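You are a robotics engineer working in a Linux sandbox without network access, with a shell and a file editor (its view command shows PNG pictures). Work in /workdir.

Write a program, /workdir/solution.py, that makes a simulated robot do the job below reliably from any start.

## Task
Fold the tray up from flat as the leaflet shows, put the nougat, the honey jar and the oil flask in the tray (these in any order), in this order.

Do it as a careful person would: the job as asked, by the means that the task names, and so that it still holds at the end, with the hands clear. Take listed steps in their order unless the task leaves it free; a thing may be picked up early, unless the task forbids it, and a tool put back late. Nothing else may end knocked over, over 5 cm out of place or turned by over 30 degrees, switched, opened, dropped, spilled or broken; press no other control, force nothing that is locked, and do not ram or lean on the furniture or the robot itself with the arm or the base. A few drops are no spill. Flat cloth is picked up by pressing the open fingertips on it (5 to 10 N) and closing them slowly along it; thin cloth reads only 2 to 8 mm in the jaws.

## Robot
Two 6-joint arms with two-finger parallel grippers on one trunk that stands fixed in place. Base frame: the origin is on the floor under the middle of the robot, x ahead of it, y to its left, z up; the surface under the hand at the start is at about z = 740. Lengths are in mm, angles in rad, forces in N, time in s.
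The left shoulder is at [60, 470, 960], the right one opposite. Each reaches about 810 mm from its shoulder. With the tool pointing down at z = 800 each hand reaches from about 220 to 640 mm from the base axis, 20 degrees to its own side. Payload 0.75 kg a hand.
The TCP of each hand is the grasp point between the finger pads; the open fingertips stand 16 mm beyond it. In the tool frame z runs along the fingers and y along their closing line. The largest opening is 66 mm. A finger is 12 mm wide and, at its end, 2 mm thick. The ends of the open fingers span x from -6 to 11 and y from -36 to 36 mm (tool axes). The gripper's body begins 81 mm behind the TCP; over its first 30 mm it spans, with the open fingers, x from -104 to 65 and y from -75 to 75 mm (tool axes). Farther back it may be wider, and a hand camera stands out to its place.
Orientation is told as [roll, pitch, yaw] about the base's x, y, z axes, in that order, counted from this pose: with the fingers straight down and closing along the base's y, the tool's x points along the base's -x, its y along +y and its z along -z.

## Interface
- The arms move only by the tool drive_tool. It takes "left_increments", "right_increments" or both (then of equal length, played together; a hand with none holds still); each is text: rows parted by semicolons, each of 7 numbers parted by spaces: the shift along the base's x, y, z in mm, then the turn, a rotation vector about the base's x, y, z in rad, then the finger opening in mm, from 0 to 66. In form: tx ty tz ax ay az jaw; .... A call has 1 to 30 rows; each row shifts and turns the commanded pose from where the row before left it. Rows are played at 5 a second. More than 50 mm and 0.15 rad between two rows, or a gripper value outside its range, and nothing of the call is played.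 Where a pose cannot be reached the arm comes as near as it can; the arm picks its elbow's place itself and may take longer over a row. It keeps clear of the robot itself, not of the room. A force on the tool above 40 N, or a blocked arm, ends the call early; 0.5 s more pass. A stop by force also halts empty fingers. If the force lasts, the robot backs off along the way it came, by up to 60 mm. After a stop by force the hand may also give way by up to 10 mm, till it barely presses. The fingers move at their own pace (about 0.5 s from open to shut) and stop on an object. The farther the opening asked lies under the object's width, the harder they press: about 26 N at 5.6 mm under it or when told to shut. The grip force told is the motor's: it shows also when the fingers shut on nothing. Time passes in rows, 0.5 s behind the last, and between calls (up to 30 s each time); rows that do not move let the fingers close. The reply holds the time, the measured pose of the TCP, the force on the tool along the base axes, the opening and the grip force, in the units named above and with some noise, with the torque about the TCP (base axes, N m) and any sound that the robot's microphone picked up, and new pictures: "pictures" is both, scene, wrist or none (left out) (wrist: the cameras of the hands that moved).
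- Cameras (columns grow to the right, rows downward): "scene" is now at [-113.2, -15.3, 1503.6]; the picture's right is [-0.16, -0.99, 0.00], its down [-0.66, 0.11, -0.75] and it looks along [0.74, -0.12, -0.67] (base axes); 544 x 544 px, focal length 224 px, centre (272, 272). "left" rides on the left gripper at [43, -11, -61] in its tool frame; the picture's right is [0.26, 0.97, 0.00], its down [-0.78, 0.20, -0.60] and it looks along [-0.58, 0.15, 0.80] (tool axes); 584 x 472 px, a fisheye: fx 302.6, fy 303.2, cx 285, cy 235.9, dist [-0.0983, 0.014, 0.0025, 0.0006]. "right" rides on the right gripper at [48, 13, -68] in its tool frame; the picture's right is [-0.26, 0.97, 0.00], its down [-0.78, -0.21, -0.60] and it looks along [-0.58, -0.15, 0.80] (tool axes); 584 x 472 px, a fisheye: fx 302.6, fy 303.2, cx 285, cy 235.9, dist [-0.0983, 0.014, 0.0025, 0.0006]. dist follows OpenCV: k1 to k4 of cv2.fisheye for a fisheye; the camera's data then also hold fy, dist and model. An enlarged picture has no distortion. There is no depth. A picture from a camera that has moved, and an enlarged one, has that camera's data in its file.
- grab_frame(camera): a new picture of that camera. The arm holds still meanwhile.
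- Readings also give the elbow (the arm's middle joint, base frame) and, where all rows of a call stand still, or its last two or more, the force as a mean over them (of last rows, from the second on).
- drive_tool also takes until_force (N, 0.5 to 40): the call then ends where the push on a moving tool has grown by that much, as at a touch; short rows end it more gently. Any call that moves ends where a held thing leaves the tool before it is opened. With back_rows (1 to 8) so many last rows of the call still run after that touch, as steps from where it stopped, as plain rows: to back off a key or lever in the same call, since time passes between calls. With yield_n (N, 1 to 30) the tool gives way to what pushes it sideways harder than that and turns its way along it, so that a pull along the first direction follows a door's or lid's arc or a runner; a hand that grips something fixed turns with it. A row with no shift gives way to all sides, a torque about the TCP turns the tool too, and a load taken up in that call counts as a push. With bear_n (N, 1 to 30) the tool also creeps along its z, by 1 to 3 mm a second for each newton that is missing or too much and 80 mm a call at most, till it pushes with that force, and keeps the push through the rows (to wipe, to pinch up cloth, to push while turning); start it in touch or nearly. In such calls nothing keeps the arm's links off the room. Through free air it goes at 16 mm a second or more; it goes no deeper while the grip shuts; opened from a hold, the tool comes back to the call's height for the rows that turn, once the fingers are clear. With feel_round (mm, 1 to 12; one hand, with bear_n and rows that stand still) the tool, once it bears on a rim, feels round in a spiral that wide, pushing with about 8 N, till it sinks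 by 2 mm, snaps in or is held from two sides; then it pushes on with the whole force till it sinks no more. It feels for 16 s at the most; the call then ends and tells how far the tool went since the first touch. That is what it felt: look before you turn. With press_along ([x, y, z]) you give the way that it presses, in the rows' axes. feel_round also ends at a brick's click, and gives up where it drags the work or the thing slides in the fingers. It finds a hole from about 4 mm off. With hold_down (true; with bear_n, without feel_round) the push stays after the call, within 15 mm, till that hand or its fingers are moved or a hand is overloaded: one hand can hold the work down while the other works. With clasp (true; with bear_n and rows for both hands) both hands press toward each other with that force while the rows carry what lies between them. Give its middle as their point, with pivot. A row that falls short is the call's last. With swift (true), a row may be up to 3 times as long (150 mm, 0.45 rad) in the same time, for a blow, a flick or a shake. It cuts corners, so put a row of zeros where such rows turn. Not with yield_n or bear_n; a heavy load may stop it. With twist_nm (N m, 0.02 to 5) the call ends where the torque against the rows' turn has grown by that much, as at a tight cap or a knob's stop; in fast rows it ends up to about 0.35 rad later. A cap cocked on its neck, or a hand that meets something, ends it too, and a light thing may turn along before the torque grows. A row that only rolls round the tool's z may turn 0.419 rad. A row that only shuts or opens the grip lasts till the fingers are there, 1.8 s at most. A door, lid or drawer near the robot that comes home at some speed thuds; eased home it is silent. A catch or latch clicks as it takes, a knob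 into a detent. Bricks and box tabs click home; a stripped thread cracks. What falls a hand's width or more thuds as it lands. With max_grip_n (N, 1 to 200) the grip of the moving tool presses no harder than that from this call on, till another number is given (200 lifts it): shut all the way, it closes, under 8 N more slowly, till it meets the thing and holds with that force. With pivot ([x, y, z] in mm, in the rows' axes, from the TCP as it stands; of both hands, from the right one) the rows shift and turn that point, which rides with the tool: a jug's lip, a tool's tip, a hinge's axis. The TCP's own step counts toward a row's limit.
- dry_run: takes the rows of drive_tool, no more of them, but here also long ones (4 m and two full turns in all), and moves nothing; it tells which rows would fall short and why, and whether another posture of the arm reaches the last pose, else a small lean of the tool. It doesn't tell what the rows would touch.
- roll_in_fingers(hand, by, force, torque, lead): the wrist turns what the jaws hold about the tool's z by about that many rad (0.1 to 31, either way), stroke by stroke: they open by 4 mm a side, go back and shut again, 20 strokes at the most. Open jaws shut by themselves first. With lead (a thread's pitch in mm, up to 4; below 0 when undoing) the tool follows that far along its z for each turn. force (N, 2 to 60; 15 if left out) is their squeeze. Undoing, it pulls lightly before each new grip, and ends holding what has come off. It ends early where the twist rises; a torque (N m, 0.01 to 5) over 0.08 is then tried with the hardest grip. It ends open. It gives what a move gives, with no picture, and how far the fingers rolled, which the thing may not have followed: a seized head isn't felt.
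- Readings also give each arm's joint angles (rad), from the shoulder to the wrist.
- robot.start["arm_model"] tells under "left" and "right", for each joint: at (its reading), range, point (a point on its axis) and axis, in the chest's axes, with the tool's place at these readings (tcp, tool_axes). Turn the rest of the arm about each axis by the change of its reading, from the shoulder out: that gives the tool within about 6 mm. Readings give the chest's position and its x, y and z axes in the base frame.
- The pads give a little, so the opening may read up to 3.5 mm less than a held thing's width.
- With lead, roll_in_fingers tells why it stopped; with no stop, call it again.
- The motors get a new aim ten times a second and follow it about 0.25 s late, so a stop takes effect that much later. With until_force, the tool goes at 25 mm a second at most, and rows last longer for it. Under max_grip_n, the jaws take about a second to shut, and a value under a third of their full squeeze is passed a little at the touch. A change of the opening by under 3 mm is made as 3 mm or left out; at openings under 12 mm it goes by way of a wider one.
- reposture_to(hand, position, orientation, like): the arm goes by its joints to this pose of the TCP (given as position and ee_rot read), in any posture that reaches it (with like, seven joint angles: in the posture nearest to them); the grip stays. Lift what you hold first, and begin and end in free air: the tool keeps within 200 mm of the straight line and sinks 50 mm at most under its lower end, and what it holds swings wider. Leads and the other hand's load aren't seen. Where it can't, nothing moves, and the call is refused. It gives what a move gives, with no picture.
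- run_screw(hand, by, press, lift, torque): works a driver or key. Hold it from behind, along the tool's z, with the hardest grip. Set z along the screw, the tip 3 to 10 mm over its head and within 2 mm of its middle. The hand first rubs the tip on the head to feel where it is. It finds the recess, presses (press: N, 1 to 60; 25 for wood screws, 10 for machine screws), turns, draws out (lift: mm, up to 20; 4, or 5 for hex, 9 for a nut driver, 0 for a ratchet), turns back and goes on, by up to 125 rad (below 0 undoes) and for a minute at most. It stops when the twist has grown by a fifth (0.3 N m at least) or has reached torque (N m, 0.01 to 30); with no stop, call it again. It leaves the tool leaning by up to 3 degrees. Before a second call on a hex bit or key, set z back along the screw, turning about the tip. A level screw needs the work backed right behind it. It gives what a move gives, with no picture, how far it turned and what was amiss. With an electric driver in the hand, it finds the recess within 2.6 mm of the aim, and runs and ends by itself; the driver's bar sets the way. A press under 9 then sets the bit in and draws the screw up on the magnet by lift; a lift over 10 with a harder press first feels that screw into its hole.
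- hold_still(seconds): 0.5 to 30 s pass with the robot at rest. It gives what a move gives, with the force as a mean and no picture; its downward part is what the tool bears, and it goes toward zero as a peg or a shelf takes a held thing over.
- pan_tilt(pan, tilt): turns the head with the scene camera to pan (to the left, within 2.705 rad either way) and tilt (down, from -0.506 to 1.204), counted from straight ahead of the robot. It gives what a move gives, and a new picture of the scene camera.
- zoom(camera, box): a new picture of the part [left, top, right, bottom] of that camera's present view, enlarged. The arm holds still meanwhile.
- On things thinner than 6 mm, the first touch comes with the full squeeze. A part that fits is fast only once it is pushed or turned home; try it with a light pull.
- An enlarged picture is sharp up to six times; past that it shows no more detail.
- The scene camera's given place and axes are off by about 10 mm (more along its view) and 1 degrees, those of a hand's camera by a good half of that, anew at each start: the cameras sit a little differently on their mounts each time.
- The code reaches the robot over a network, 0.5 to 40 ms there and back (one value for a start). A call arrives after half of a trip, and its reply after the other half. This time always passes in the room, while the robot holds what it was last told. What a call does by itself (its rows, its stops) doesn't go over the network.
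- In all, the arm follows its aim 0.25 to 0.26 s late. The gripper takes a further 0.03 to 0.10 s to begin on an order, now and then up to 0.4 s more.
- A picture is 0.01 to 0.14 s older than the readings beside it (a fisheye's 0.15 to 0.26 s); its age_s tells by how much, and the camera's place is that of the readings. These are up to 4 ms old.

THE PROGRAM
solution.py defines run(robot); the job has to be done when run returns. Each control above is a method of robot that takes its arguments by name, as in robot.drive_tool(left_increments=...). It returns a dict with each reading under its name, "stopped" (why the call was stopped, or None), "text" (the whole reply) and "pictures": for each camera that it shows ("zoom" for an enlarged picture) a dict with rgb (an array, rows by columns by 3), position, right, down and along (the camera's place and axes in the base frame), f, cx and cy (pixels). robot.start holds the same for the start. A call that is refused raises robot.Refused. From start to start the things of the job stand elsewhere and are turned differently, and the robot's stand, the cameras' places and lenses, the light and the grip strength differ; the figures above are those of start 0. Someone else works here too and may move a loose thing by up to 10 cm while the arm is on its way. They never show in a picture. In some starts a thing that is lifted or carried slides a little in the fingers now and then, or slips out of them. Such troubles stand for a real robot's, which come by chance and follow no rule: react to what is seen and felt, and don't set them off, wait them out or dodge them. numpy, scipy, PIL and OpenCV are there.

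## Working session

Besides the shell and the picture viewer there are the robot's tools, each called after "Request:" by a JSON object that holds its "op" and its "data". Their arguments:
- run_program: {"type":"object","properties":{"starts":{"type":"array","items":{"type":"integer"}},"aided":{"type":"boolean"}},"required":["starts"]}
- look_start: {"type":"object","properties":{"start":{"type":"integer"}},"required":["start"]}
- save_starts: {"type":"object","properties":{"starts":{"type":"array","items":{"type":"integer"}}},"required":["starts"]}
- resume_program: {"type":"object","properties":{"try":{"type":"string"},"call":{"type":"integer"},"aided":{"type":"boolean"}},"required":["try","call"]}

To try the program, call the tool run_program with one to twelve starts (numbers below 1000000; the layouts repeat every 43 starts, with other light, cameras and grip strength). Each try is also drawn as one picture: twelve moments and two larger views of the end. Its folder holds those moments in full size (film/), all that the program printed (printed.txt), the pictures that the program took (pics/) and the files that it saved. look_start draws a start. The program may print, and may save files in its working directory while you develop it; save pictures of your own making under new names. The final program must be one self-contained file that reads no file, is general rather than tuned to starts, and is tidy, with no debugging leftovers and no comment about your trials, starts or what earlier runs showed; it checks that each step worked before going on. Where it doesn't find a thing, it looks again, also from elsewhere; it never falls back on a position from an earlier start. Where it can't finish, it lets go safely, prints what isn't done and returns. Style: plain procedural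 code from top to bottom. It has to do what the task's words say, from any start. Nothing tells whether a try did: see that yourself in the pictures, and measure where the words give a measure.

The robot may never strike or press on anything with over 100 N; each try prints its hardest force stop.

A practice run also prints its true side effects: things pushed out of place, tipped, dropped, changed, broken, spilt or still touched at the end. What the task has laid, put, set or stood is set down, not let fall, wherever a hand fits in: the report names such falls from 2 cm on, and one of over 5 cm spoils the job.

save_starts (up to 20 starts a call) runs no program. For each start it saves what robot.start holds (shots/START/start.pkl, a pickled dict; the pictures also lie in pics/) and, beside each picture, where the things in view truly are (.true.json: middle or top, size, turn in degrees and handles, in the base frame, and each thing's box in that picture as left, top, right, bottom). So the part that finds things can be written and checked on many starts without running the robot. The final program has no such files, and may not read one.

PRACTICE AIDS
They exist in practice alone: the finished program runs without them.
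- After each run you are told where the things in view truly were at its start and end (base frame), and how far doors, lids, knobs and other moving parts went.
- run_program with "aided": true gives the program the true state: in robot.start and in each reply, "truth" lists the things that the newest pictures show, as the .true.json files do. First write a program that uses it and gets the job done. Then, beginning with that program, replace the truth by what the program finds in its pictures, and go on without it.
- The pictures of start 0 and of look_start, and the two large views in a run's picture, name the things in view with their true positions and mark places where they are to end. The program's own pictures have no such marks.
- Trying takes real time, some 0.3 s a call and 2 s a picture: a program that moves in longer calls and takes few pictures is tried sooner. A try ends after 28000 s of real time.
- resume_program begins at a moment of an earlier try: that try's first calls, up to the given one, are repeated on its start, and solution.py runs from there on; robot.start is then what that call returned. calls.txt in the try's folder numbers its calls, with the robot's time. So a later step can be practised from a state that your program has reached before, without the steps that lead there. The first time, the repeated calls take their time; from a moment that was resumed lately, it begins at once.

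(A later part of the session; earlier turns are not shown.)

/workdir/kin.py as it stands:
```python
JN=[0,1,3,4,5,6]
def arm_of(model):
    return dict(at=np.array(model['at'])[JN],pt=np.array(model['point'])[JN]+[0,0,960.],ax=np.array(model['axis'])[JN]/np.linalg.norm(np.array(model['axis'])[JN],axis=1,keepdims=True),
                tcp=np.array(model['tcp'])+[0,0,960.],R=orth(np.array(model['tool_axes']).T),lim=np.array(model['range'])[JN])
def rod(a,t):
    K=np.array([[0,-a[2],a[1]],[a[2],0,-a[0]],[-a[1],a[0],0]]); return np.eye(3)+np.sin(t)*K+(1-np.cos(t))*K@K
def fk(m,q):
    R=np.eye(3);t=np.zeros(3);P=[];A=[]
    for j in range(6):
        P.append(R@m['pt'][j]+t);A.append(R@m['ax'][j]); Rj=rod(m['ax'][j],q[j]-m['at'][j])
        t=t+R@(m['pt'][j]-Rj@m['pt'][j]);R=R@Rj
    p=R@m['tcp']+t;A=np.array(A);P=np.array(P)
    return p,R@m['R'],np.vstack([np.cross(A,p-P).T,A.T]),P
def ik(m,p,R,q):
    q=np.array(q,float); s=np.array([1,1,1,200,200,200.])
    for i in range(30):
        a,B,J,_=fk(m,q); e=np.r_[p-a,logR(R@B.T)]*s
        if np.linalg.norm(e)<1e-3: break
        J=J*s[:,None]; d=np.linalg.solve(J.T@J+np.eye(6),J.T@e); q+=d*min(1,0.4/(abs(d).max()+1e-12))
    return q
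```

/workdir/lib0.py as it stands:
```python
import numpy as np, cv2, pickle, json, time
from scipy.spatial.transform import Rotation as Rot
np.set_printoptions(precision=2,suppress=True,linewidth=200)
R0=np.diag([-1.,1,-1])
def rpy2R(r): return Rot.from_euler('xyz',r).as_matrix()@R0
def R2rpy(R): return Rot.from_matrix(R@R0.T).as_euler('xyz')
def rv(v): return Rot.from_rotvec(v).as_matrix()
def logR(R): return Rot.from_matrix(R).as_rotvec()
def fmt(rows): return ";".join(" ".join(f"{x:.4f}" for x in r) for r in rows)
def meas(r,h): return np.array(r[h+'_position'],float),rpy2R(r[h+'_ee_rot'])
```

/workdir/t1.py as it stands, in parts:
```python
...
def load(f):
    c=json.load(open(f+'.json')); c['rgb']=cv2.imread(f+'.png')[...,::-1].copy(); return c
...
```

Request:
{"op": "run_program", "data": {"starts": [14,6,28], "aided": true}}

```text
start 14: the program ran to its end; ended at 148 s after 144 calls; force stops 0; side effects: none; picture: runs/029_start14/film.png
truly, at the start (base frame, mm): tray middle [375.0, 17.0, 741.0], turned -72.0 degrees; nougat middle [591.0, 193.0, 756.0], turned -134.0 degrees; tray inside top [379.0, 18.0, 743.0], turned -72.0 degrees; honey jar middle [378.0, 412.0, 772.0], turned -175.0 degrees; oil flask middle [362.0, -396.0, 803.0], turned -42.0 degrees; tray front wall middle [287.0, -12.0, 741.0], turned to 0.0 degrees (shut 90.0, open 0.0); tray right front ear middle [333.0, -149.0, 741.0], turned to 0.0 degrees (shut 90.0, open 0.0); tray left wall top middle [321.0, 183.0, 741.0], turned to 0.0 degrees (shut 90.0, open 0.0); tray left inner wall middle [312.0, 211.0, 741.0], turned to 0.0 degrees (shut 90.0, open 0.0); tray left outer wall middle [330.0, 155.0, 741.0], turned to 0.0 degrees (shut 90.0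, open 0.0); tray left front ear middle [243.0, 126.0, 741.0], turned to 0.0 degrees (shut 90.0, open 0.0); tray right outer wall middle [421.0, -121.0, 741.0], turned to 0.0 degrees (shut 90.0, open 0.0); tray right wall top middle [430.0, -149.0, 741.0], turned to 0.0 degrees (shut 90.0, open 0.0); tray left back ear middle [418.0, 183.0, 741.0], turned to 0.0 degrees (shut 90.0, open 0.0); tray right inner wall middle [439.0, -177.0, 741.0], turned to 0.0 degrees (shut 90.0, open 0.0); tray right back ear middle [508.0, -92.0, 741.0], turned to 0.0 degrees (shut 90.0, open 0.0)
truly, at the end (base frame, mm): tray middle [362.0, 0.0, 742.0], turned -86.0 degrees; nougat middle [591.0, 193.0, 756.0], turned -134.0 degrees; tray inside top [366.0, 0.0, 743.0], turned -86.0 degrees; honey jar middle [378.0, 412.0, 772.0], turned -175.0 degrees; oil flask middle [362.0, -396.0, 803.0], turned -42.0 degrees; tray right inner wall middle [374.0, -204.0, 742.0], turned to -0.0 degrees (shut 90.0, open 0.0); tray right wall top middle [372.0, -175.0, 742.0], turned to 0.1 degrees (shut 90.0, open 0.0); tray left inner wall middle [349.0, 204.0, 742.0], turned to -0.0 degrees (shut 90.0, open 0.0); tray left wall top middle [351.0, 174.0, 742.0], turned to 0.2 degrees (shut 90.0, open 0.0); tray right outer wall middle [371.0, -145.0, 741.0], turned to -0.0 degrees (shut 90.0, open 0.0); tray left outer wall middle [353.0, 144.0, 741.0], turned to -0.0 degrees (shut 90.0, open 0.0); tray right back ear middle [462.0, -139.0, 742.0], turned to 0.0 degrees (shut 90.0, open 0.0); tray left back ear middle [444.0, 150.0, 742.0], turned to 0.0 degrees (shut 90.0, open 0.0); tray right front ear middle [279.0, -150.0, 742.0], turned to 0.0 degrees (shut 90.0, open 0.0); tray left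 front ear middle [261.0, 138.0, 742.0], turned to 0.0 degrees (shut 90.0, open 0.0); tray back wall middle [455.0, 5.0, 742.0], turned to 0.0 degrees (shut 90.0, open 0.0)
truly, parts that move: tray front wall turns from 90 (shut) to 0 (open) degrees: 0 at the start, 0 to 0 on the way, 0 at the end; tray right front ear turns from 90 (shut) to 0 (open) degrees: 0 at the start, 0 to 0 on the way, 0 at the end; tray left wall top turns from 90 (shut) to 0 (open) degrees: 0 at the start, 0 to 0.2 on the way, 0.2 at the end; tray left inner wall turns from 90 (shut) to 0 (open) degrees: 0 at the start, 0 to 0 on the way, -0 at the end; tray left outer wall turns from 90 (shut) to 0 (open) degrees: 0 at the start, 0 to 0 on the way, -0 at the end; tray left front ear turns from 90 (shut) to 0 (open) degrees: 0 at the start, 0 to 0 on the way, 0 at the end; tray right outer wall turns from 90 (shut) to 0 (open) degrees: 0 at the start, 0 to 0 on the way, -0 at the end; tray right wall top turns from 90 (shut) to 0 (open) degrees: 0 at the start, 0 to 0.1 on the way, 0.1 at the end
cam left [ 43.93 -12.62 -66.86] 59
cam right [ 48.24  13.95 -69.83] 38
slide [-12.17  20.78   0.  ] -18.0
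slide [0.9  6.02 0.  ] -5.999999999999996
slide [0.93 2.85 0.  ] -3.999999999999993
look left dp [ 3.27 -2.25  3.67] dR [-1.96  0.65  0.82] 36 0.08
look left dp [ 4.55 -5.69  6.  ] dR [-2.63  0.76  0.97] 39 0.06

start 6: the program ran to its end; ended at 151 s after 144 calls; force stops 0; side effects: none; picture: runs/029_start6/film.png
truly, at the start (base frame, mm): tray middle [332.0, -6.0, 741.0], turned -112.0 degrees; nougat middle [577.0, 190.0, 756.0], turned -21.0 degrees; tray inside top [336.0, -7.0, 743.0], turned -112.0 degrees; honey jar middle [469.0, 453.0, 772.0], turned -178.0 degrees; oil flask middle [419.0, -311.0, 803.0], turned -144.0 degrees; tray right back ear middle [365.0, -174.0, 741.0], turned to 0.0 degrees (shut 90.0, open 0.0); tray right outer wall middle [279.0, -141.0, 741.0], turned to 0.0 degrees (shut 90.0, open 0.0); tray back wall middle [419.0, -40.0, 741.0], turned to 0.0 degrees (shut 90.0, open 0.0); tray right wall top middle [268.0, -169.0, 741.0], turned to 0.0 degrees (shut 90.0, open 0.0); tray right inner wall middle [257.0, -196.0, 741.0], turned to 0.0 degrees (shut 90.0, open 0.0); tray left front ear middle [300.0, 162.0, 741.0], turned to 0.0 degrees (shut 90.0, open 0.0); tray left outer wall middle [386.0, 129.0, 741.0], turned to 0.0 degrees (shut 90.0, open 0.0); tray left wall top middle [397.0, 157.0, 741.0], turned to 0.0 degrees (shut 90.0, open 0.0); tray right front ear middle [194.0, -107.0, 741.0], turned to 0.0 degrees (shut 90.0, open 0.0); tray left inner wall middle [407.0, 184.0, 741.0], turned to 0.0 degrees (shut 90.0, open 0.0); tray front wall middle [246.0, 28.0, 741.0], turned to 0.0 degrees (shut 90.0, open 0.0)
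truly, at the end (base frame, mm): tray middle [359.0, 5.0, 742.0], turned -93.0 degrees; nougat middle [577.0, 190.0, 756.0], turned -21.0 degrees; tray inside top [363.0, 5.0, 743.0], turned -93.0 degrees; honey jar middle [469.0, 453.0, 772.0], turned -178.0 degrees; oil flask middle [419.0, -311.0, 803.0], turned -144.0 degrees; tray left inner wall middle [368.0, 209.0, 742.0], turned to -0.0 degrees (shut 90.0, open 0.0); tray right inner wall middle [350.0, -199.0, 742.0], turned to -0.0 degrees (shut 90.0, open 0.0); tray left wall top middle [367.0, 180.0, 742.0], turned to 0.1 degrees (shut 90.0, open 0.0); tray right wall top middle [351.0, -169.0, 742.0], turned to 0.2 degrees (shut 90.0, open 0.0); tray left outer wall middle [365.0, 150.0, 741.0], turned to -0.0 degrees (shut 90.0, open 0.0); tray right outer wall middle [352.0, -140.0, 741.0], turned to -0.0 degrees (shut 90.0, open 0.0); tray right back ear middle [444.0, -143.0, 742.0], turned to 0.0 degrees (shut 90.0, open 0.0); tray left back ear middle [457.0, 146.0, 742.0], turned to 0.0 degrees (shut 90.0, open 0.0); tray left front ear middle [274.0, 154.0, 742.0], turned to 0.0 degrees (shut 90.0, open 0.0); tray right front ear middle [261.0, -135.0, 742.0], turned to 0.0 degrees (shut 90.0, open 0.0); tray back wall middle [452.0, 1.0, 742.0], turned to 0.0 degrees (shut 90.0, open 0.0)
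truly, parts that move: tray right back ear turns from 90 (shut) to 0 (open) degrees: 0 at the start, 0 to 0 on the way, 0 at the end; tray right outer wall turns from 90 (shut) to 0 (open) degrees: 0 at the start, 0 to 0 on the way, -0 at the end; tray back wall turns from 90 (shut) to 0 (open) degrees: 0 at the start, 0 to 0 on the way, 0 at the end; tray right wall top turns from 90 (shut) to 0 (open) degrees: 0 at the start, 0 to 0.2 on the way, 0.2 at the end; tray right inner wall turns from 90 (shut) to 0 (open) degrees: 0 at the start, 0 to 0 on the way, -0 at the end; tray left front ear turns from 90 (shut) to 0 (open) degrees: 0 at the start, 0 to 0 on the way, 0 at the end; tray left outer wall turns from 90 (shut) to 0 (open) degrees: 0 at the start, 0 to 0 on the way, -0 at the end; tray left wall top turns from 90 (shut) to 0 (open) degrees: 0 at the start, 0 to 0.1 on the way, 0.1 at the end
cam left [ 47.72 -11.96 -69.87] 59
cam right [ 55.92  15.83 -73.55] 59
slide [ 15.68 -22.79   0.  ] 22.000000000000007
slide [-2.76 -6.51  0.  ] 4.000000000000005
slide [-2.58 -4.28  0.  ] 3.0000000000000044

start 28: the program ran to its end; ended at 146 s after 143 calls; force stops 0; side effects: none; picture: runs/029_start28/film.png
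truly, at the start (base frame, mm): tray middle [329.0, 79.0, 741.0], turned -91.0 degrees; nougat middle [564.0, 247.0, 756.0], turned 10.0 degrees; tray inside top [333.0, 79.0, 743.0], turned -91.0 degrees; honey jar middle [412.0, 411.0, 772.0], turned 133.0 degrees; oil flask middle [317.0, -404.0, 803.0], turned 87.0 degrees; tray right outer wall middle [327.0, -66.0, 741.0], turned to 0.0 degrees (shut 90.0, open 0.0); tray right wall top middle [327.0, -96.0, 741.0], turned to 0.0 degrees (shut 90.0, open 0.0); tray left outer wall middle [330.0, 224.0, 741.0], turned to 0.0 degrees (shut 90.0, open 0.0); tray right inner wall middle [326.0, -125.0, 741.0], turned to 0.0 degrees (shut 90.0, open 0.0); tray left wall top middle [330.0, 254.0, 741.0], turned to 0.0 degrees (shut 90.0, open 0.0); tray left back ear middle [422.0, 222.0, 741.0], turned to 0.0 degrees (shut 90.0, open 0.0); tray right back ear middle [419.0, -66.0, 741.0], turned to 0.0 degrees (shut 90.0, open 0.0); tray left inner wall middle [331.0, 283.0, 741.0], turned to 0.0 degrees (shut 90.0, open 0.0); tray right front ear middle [235.0, -65.0, 741.0], turned to 0.0 degrees (shut 90.0, open 0.0); tray left front ear middle [238.0, 224.0, 741.0], turned to 0.0 degrees (shut 90.0, open 0.0); tray back wall middle [422.0, 78.0, 741.0], turned to 0.0 degrees (shut 90.0, open 0.0)
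truly, at the end (base frame, mm): tray middle [360.0, 2.0, 742.0], turned -91.0 degrees; nougat middle [564.0, 247.0, 756.0], turned 10.0 degrees; tray inside top [364.0, 2.0, 743.0], turned -91.0 degrees; honey jar middle [412.0, 411.0, 772.0], turned 133.0 degrees; oil flask middle [317.0, -404.0, 803.0], turned 87.0 degrees; tray right inner wall middle [358.0, -202.0, 742.0], turned to 0.0 degrees (shut 90.0, open 0.0); tray left inner wall middle [361.0, 207.0, 742.0], turned to -0.0 degrees (shut 90.0, open 0.0); tray right wall top middle [358.0, -172.0, 742.0], turned to 0.1 degrees (shut 90.0, open 0.0); tray left wall top middle [361.0, 177.0, 742.0], turned to 0.3 degrees (shut 90.0, open 0.0); tray right outer wall middle [358.0, -143.0, 742.0], turned to -0.0 degrees (shut 90.0, open 0.0); tray left outer wall middle [361.0, 147.0, 741.0], turned to -0.0 degrees (shut 90.0, open 0.0); tray right back ear middle [450.0, -143.0, 742.0], turned to 0.0 degrees (shut 90.0, open 0.0); tray left back ear middle [453.0, 146.0, 742.0], turned to 0.0 degrees (shut 90.0, open 0.0); tray left front ear middle [269.0, 148.0, 742.0], turned to 0.0 degrees (shut 90.0, open 0.0); tray right front ear middle [266.0, -141.0, 742.0], turned to 0.0 degrees (shut 90.0, open 0.0); tray back wall middle [453.0, 2.0, 742.0], turned to 0.0 degrees (shut 90.0, open 0.0)
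truly, parts that move: tray right outer wall turns from 90 (shut) to 0 (open) degrees: 0 at the start, 0 to 0 on the way, -0 at the end; tray right wall top turns from 90 (shut) to 0 (open) degrees: 0 at the start, 0 to 0.1 on the way, 0.1 at the end; tray left outer wall turns from 90 (shut) to 0 (open) degrees: 0 at the start, 0 to 0 on the way, -0 at the end; tray right inner wall turns from 90 (shut) to 0 (open) degrees: 0 at the start, 0 to 0 on the way, 0 at the end; tray left wall top turns from 90 (shut) to 0 (open) degrees: 0 at the start, 0 to 0.3 on the way, 0.3 at the end; tray left back ear turns from 90 (shut) to 0 (open) degrees: 0 at the start, 0 to 0 on the way, 0 at the end; tray right back ear turns from 90 (shut) to 0 (open) degrees: 0 at the start, 0 to 0 on the way, 0 at the end; tray left inner wall turns from 90 (shut) to 0 (open) degrees: 0 at the start, 0 to 0 on the way, -0 at the end
cam left [ 47.48 -18.31 -73.6 ] 63
cam right [ 59.27  12.42 -75.53] 65
slide [-77.45 -32.36   0.  ] 0.9999999999999887
slide [-6.98 -1.12  0.  ] 1.2722218725854067e-14
slide [-3.   -0.05  0.  ] 0.9999999999999887
```

```bash
cd /workdir && cat > t8.py <<'E'
exec(open('lib0.py').read()); exec(open('vis0.py').read()); exec(open('kin.py').read())
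from scipy.optimize import least_squares
import sys
TIP=np.array([2.5,0,16.])
def grav(m,q):
    p,R,J,P=fk(m,q); A=J[3:].T
    masses=[(P[1]+(P[2]-P[1])*.7,0.8,1),(P[2]+(P[4]-P[2])*.4,0.35,2),(P[2]+(P[4]-P[2])*.8,0.4,3),(P[4]+R[:,2]*45,0.1,4),(P[4]+R[:,2]*120,0.7,5)]
    t=np.zeros(6)
    for c,ms,last in masses:
        for j in range(last+1): t[j]+=A[j]@np.cross(c-P[j],[0,0,-9.81*ms])/1000
    return t
for s in(14,6,28):
    d=pickle.load(open(f'runs/029_start{s}/calib.pkl','rb'))
    for mode in('offs','offs+tool','+grav','+back'):
        def res(x,prior=True):
            out=[]; dyaw=x[2]/1000
            for i,h in enumerate(('left','right')):
                y=x[3+30*i:33+30*i]
                for e in d['D']:
                    if e['h']!=h: continue
                    g=grav(d['arm'][h],e['q'])
                    q=e['q']+y[:6]/1000
                    if mode in('+grav','+back'): q=q+y[12:18]*g/1000
                    if mode=='+back': q=q+y[18:24]*np.tanh(g/0.1)/1000+y[24:30]*np.sign(e['s'])/1000
                    p,R=fk(d['arm'][h],q)[:2]
                    if mode!='offs': p=p+R@y[6:9]; R=R@rv(y[9:12]/1000)
                    Z=rv([0,0,dyaw]); pm=d['o']+Z@(e['p']+e['R']@TIP-d['o'])+[x[0],x[1],0]
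                    out.append(np.r_[p+R@TIP-pm,logR(R@(Z@e['R']).T)*200])
            out=np.array(out)
            if not prior: return out
            return np.r_[out.ravel(),x[:3]/[.5,.5,5],x[3:]/np.tile([50]*6+[2]*3+[10]*3+[10]*6+[10]*6+[5]*6,2)*.5]
        r=least_squares(res,np.zeros(63),loss='soft_l1'); o=res(r.x,False)
        print(s,mode,'rms',np.sqrt((o**2).mean(0)),'max',abs(o).max(0))
        if mode in('offs+tool','+back'):
            print('   ',r.x[:3]); [print('   ',np.round(r.x[3+30*i:(33 if mode=='+back' else 15)+30*i],1)) for i in(0,1)]
E
python3 t8.py
```

```text
14 offs rms [1.76 1.65 1.45 1.13 2.47 0.87] max [4.72 5.12 3.64 3.63 7.17 2.87]
14 offs+tool rms [1.33 1.47 1.3  0.68 2.06 0.45] max [3.44 4.38 3.32 1.63 4.92 1.94]
    [ -1.69  -0.31 -11.31]
    [-12.6  -6.7   7.   43.4   1.2 -45.6  -1.3  -0.1   1.   -3.2  -1.2   1.7]
    [-18.5   6.9 -11.8  36.9  46.7 -15.5  -1.6  -1.   -1.  -16.8  -6.1  -0.6]
14 +grav rms [1.31 1.32 1.2  0.79 1.91 0.49] max [3.29 3.87 4.23 2.1  5.04 2.03]
14 +back rms [1.26 1.28 1.09 0.81 1.85 0.54] max [3.48 3.75 4.04 2.16 4.94 2.05]
    [ -0.73  -0.18 -11.28]
    [-13.8  17.2 -14.5  41.7  -0.2 -47.4  -1.3  -0.3  -0.5  -2.5  -0.7   1.7  -0.   -2.9   6.4  -5.7  -7.9   0.1  -0.    0.7  -0.6  -1.7  -1.2   0.5  -0.3   1.6  -0.5   0.5  -0.9   0.9]
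    [-19.5  33.2 -34.5  35.1  45.9 -17.1  -1.3  -0.6  -2.6 -17.7  -4.6  -0.7   0.   -3.    6.2  -4.2 -26.    0.1   0.    1.3  -1.3  -3.    1.3   0.7   0.5   0.5  -0.3  -0.   -0.3   0.5]
6 offs rms [1.13 1.63 1.33 0.72 2.01 0.51] max [4.2  3.96 4.69 1.63 5.63 1.36]
6 offs+tool rms [1.13 1.44 1.1  0.44 1.47 0.34] max [3.6  4.04 3.81 1.32 4.38 0.96]
    [0.03 0.39 6.43]
    [-0.6 -1.2  0.5 -1.7  5.1 37.2 -1.6  0.5  1.2 -8.3  6.8 -1.4]
    [-25.8  -8.5   8.5  69.    4.9  -8.4  -1.1  -0.8   1.2   2.5  -3.7  -0.3]
6 +grav rms [1.08 1.27 0.95 0.55 1.36 0.42] max [3.6  3.7  2.81 1.41 4.01 1.12]
6 +back rms [1.06 1.21 0.84 0.58 1.34 0.42] max [3.29 3.43 1.99 1.4  4.14 1.15]
    [0.19 0.29 5.31]
    [ -0.8  23.6 -20.1  -1.9   3.6  35.3  -1.6   0.   -0.3  -7.6   6.5  -1.3   0.   -3.1   6.3   0.5 -12.3   0.   -0.    0.9  -0.8  -0.6   0.8   0.3  -0.7   0.6  -1.1   1.6  -0.8  -0. ]
    [-25.2   3.9 -12.9  67.2   2.2  -6.8  -1.   -0.7   0.4   1.8  -2.9  -0.3   0.   -1.6   7.2 -12.1  -4.   -0.    0.    0.1  -0.5   0.4  -0.1  -0.   -0.1   0.8   0.2  -0.2   0.4   0.4]
28 offs rms [0.9  1.84 0.99 0.86 1.61 0.45] max [2.44 5.18 1.98 1.74 3.76 1.21]
28 offs+tool rms [0.88 1.67 0.75 0.48 1.41 0.38] max [2.09 4.81 1.42 1.84 3.43 1.02]
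    [ 1.76 -0.48  2.94]
    [-10.4  -4.9  -0.2  51.5 -12.6 -77.5  -1.1   0.4   1.2  -7.1   1.8   2.5]
    [-17.7  -7.3   6.   49.4  -6.1 -16.2  -1.   -0.2   0.9   2.5  -7.2  -0.6]
28 +grav rms [0.81 1.46 0.67 0.55 1.31 0.43] max [1.97 4.81 1.64 1.92 3.25 1.1 ]
28 +back rms [0.79 1.46 0.63 0.52 1.31 0.44] max [1.79 4.79 1.46 1.84 3.14 1.1 ]
    [ 2.66 -0.34  3.04]
    [-11.2  11.8 -20.1  49.5 -14.1 -78.3  -1.    0.2   0.   -6.    2.3   2.5  -0.   -1.9   5.8  -8.7  -3.6  -0.    0.    0.5  -0.8  -0.8  -1.   -0.4  -0.1   0.8  -0.    0.1   0.4   0.6]
    [-18.3  10.2 -15.4  48.1  -6.3 -16.6  -0.8  -0.   -0.2   1.9  -6.9  -0.7  -0.   -1.9   5.7  -2.3 -12.4  -0.   -0.    0.4  -0.6  -0.8  -0.2  -0.    0.3   0.8   0.3   0.   -0.1  -0.2]
```

```bash
cd /workdir && cat >> t8.py <<'E'
    if s==28:
        for e,r_ in zip(d['D'],o): print(e['h'][0],np.round(e['p']-d['o']).astype(int),np.round(r_,1),e['fit'][0],np.round(e['sd']*[1,1,1,200,200,200],1))
E
sed -i 's/for s in(14,6,28)/for s in(28,)/; s/for mode in(.*):$/for mode in("+grav",):/' t8.py; python3 t8.py
```

```text
28 +grav rms [0.81 1.46 0.67 0.55 1.31 0.43] max [1.97 4.81 1.64 1.92 3.25 1.1 ]
l [-84  79  60] [ 0.5  2.2 -0.3  0.5 -1.9  0.2] 60 [7.3 6.  9.1 8.7 1.2 0.7]
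l [-82  80  67] [-1.  -0.4 -1.1 -0.2 -3.2  0.4] 53 [5.2 6.3 5.9 7.2 1.2 0.8]
l [-81  75  74] [-0.6  3.   0.2 -0.3 -2.5  0.3] 40 [7.  7.8 4.9 8.2 2.8 1.5]
l [-93  80 133] [-0.8  4.8 -1.2  1.3 -1.1  0.2] 91 [4.  8.4 9.3 8.5 1.  0.6]
l [ 91  83 135] [ 1.  -0.8 -0.9 -0.   2.3  0.2] 108 [1.4 3.6 2.2 2.9 0.6 0.6]
l [91 79 54] [ 1.7 -1.2 -0.3 -0.   2.6 -0.5] 87 [4.8 2.3 2.  2.3 1.  1.2]
l [87 78 61] [ 1.9 -0.4 -0.9 -0.2  1.7 -0.3] 70 [5.  3.1 2.2 2.3 1.3 1.2]
l [82 78 72] [ 0.6  0.1 -0.7  0.3  1.7 -0.9] 75 [4.4 3.8 2.3 2.5 1.3 1.2]
l [  3  58 120] [ 2.  -0.2  0.7  0.9  2.5  0. ] 110 [4.  4.1 0.6 3.2 0.7 0.5]
l [  7  63 121] [0.6 0.2 0.5 0.5 0.4 0.3] 119 [1.6 1.4 0.8 1.1 0.8 0.5]
l [  6  65 115] [ 0.2  0.8  0.5  0.4 -0.1  0.2] 111 [1.6 1.2 0.8 1.  0.9 0.3]
l [  3 149  96] [-0.4  0.5  0.7 -0.  -1.  -1. ] 72 [1.1 3.1 1.9 3.2 0.9 0.8]
l [ 12 214  79] [ 0.1 -0.5  0.   0.2 -1.7  0.7] 113 [0.4 1.5 1.6 1.7 0.5 0.4]
l [  7 159 106] [-0.1  0.2  0.4 -0.5 -0.5  0.6] 121 [0.7 1.1 1.2 1.1 0.6 0.3]
l [ -5  93 130] [-0.1  0.3  1.6 -0.1  0.1 -1.1] 81 [2.1 3.7 1.4 2.9 0.9 1.1]
l [-51 166  90] [ 0.3 -0.7  0.3  0.5 -0.4  0.1] 152 [0.4 0.8 0.8 1.  0.4 0.3]
l [ 66 161  85] [ 0.1 -0.5  1.   0.  -0.1  0.2] 142 [0.6 0.9 1.  0.9 0.6 0.3]
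l [  3 196 164] [-0.8 -0.6 -0.3  0.7  0.5 -0.1] 148 [0.7 2.3 0.8 1.7 0.5 0.3]
l [ -1   3 165] [-0.7 -2.2  0.9  1.9 -0.3  0.8] 123 [2.2 1.8 0.6 1.2 1.  0.5]
l [ 66 213 132] [-0.8 -1.4  0.2  0.7  1.3  0.1] 124 [0.9 2.  1.1 1.8 0.7 0.5]
r [-85 -75  61] [ 0.2 -3.4 -0.2 -0.4 -1.1 -0.4] 82 [4.3 4.2 5.6 5.7 0.7 0.6]
r [-85 -74  67] [-0.4 -3.6 -0.5 -0.4 -1.2  0.1] 62 [7.7 8.3 7.2 9.  1.2 0.8]
r [-81 -80  74] [-0.5  0.7  0.1 -0.5 -0.5 -0.4] 61 [1.  2.5 1.8 2.7 1.2 0.9]
r [-94 -79 134] [-0.9  0.6 -1.4 -0.7 -0.6 -0. ] 127 [1.7 3.7 3.7 3.7 0.6 0.5]
r [ 87 -85 132] [ 0.2  0.7  0.2 -0.2  1.2 -0.3] 122 [3.1 2.6 2.1 2.3 0.9 0.6]
r [ 91 -81  58] [ 1.1  0.7 -0.2  0.   1.9  0.3] 95 [1.5 2.1 2.  2.2 0.6 0.7]
r [ 83 -80  60] [ 1.8 -1.5 -0.4  0.6  1.5  0.2] 79 [4.7 2.5 2.  2.1 1.1 1. ]
r [ 81 -81  72] [ 0.5 -1.9 -1.1  0.4  2.2  0.4] 84 [4.1 3.  2.  2.2 1.1 0.8]
r [  0 -61 118] [-0.5  1.5  0.2 -0.6 -0.  -0.3] 130 [2.1 1.9 0.5 1.5 0.6 0.4]
r [ -2 -65 114] [ 0.5 -0.5  0.  -0.1 -0.   0.1] 136 [1.3 1.1 0.7 0.9 0.7 0.5]
r [  2 -64 115] [ 0.2 -0.5 -0.  -0.  -0.2 -0.1] 141 [0.8 0.9 0.5 0.8 0.4 0.3]
r [  -4 -148   97] [-0.1 -0.2  0.5  0.2 -0.5  0.7] 87 [0.9 2.5 2.  2.7 0.6 0.8]
r [   3 -211   78] [ 0.8  0.2 -0.1  0.5 -0.9 -0.1] 131 [0.4 0.9 1.1 1.  0.4 0.3]
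r [   1 -162  102] [ 0.3 -0.1  0.1  0.2  0.   0.2] 139 [0.4 0.8 0.7 0.9 0.3 0.3]
r [ -8 -94 129] [-1.1 -0.6  0.8 -0.2 -0.6  0.7] 106 [1.4 2.4 1.2 2.  0.6 0.7]
r [ -60 -160   91] [ 0.3  0.3 -0.3 -0.1 -1.1  0.1] 152 [0.4 0.7 0.9 1.  0.4 0.3]
r [  58 -166   84] [ 0.4  0.3  0.8 -0.  -0.1 -0.1] 160 [0.5 0.9 0.8 0.8 0.5 0.3]
r [  -1 -195  165] [-0.7  0.4  0.4 -0.6  0.   0. ] 152 [0.7 2.3 0.9 1.7 0.6 0.3]
r [  2  -7 163] [-0.9  1.1  0.5 -0.6 -0.   0.1] 150 [1.6 1.3 0.5 0.9 0.7 0.4]
r [  50 -215  133] [-0.1  0.5  0.9 -0.5  0.5 -0.3] 128 [0.7 1.4 1.  1.2 0.7 0.4]
```

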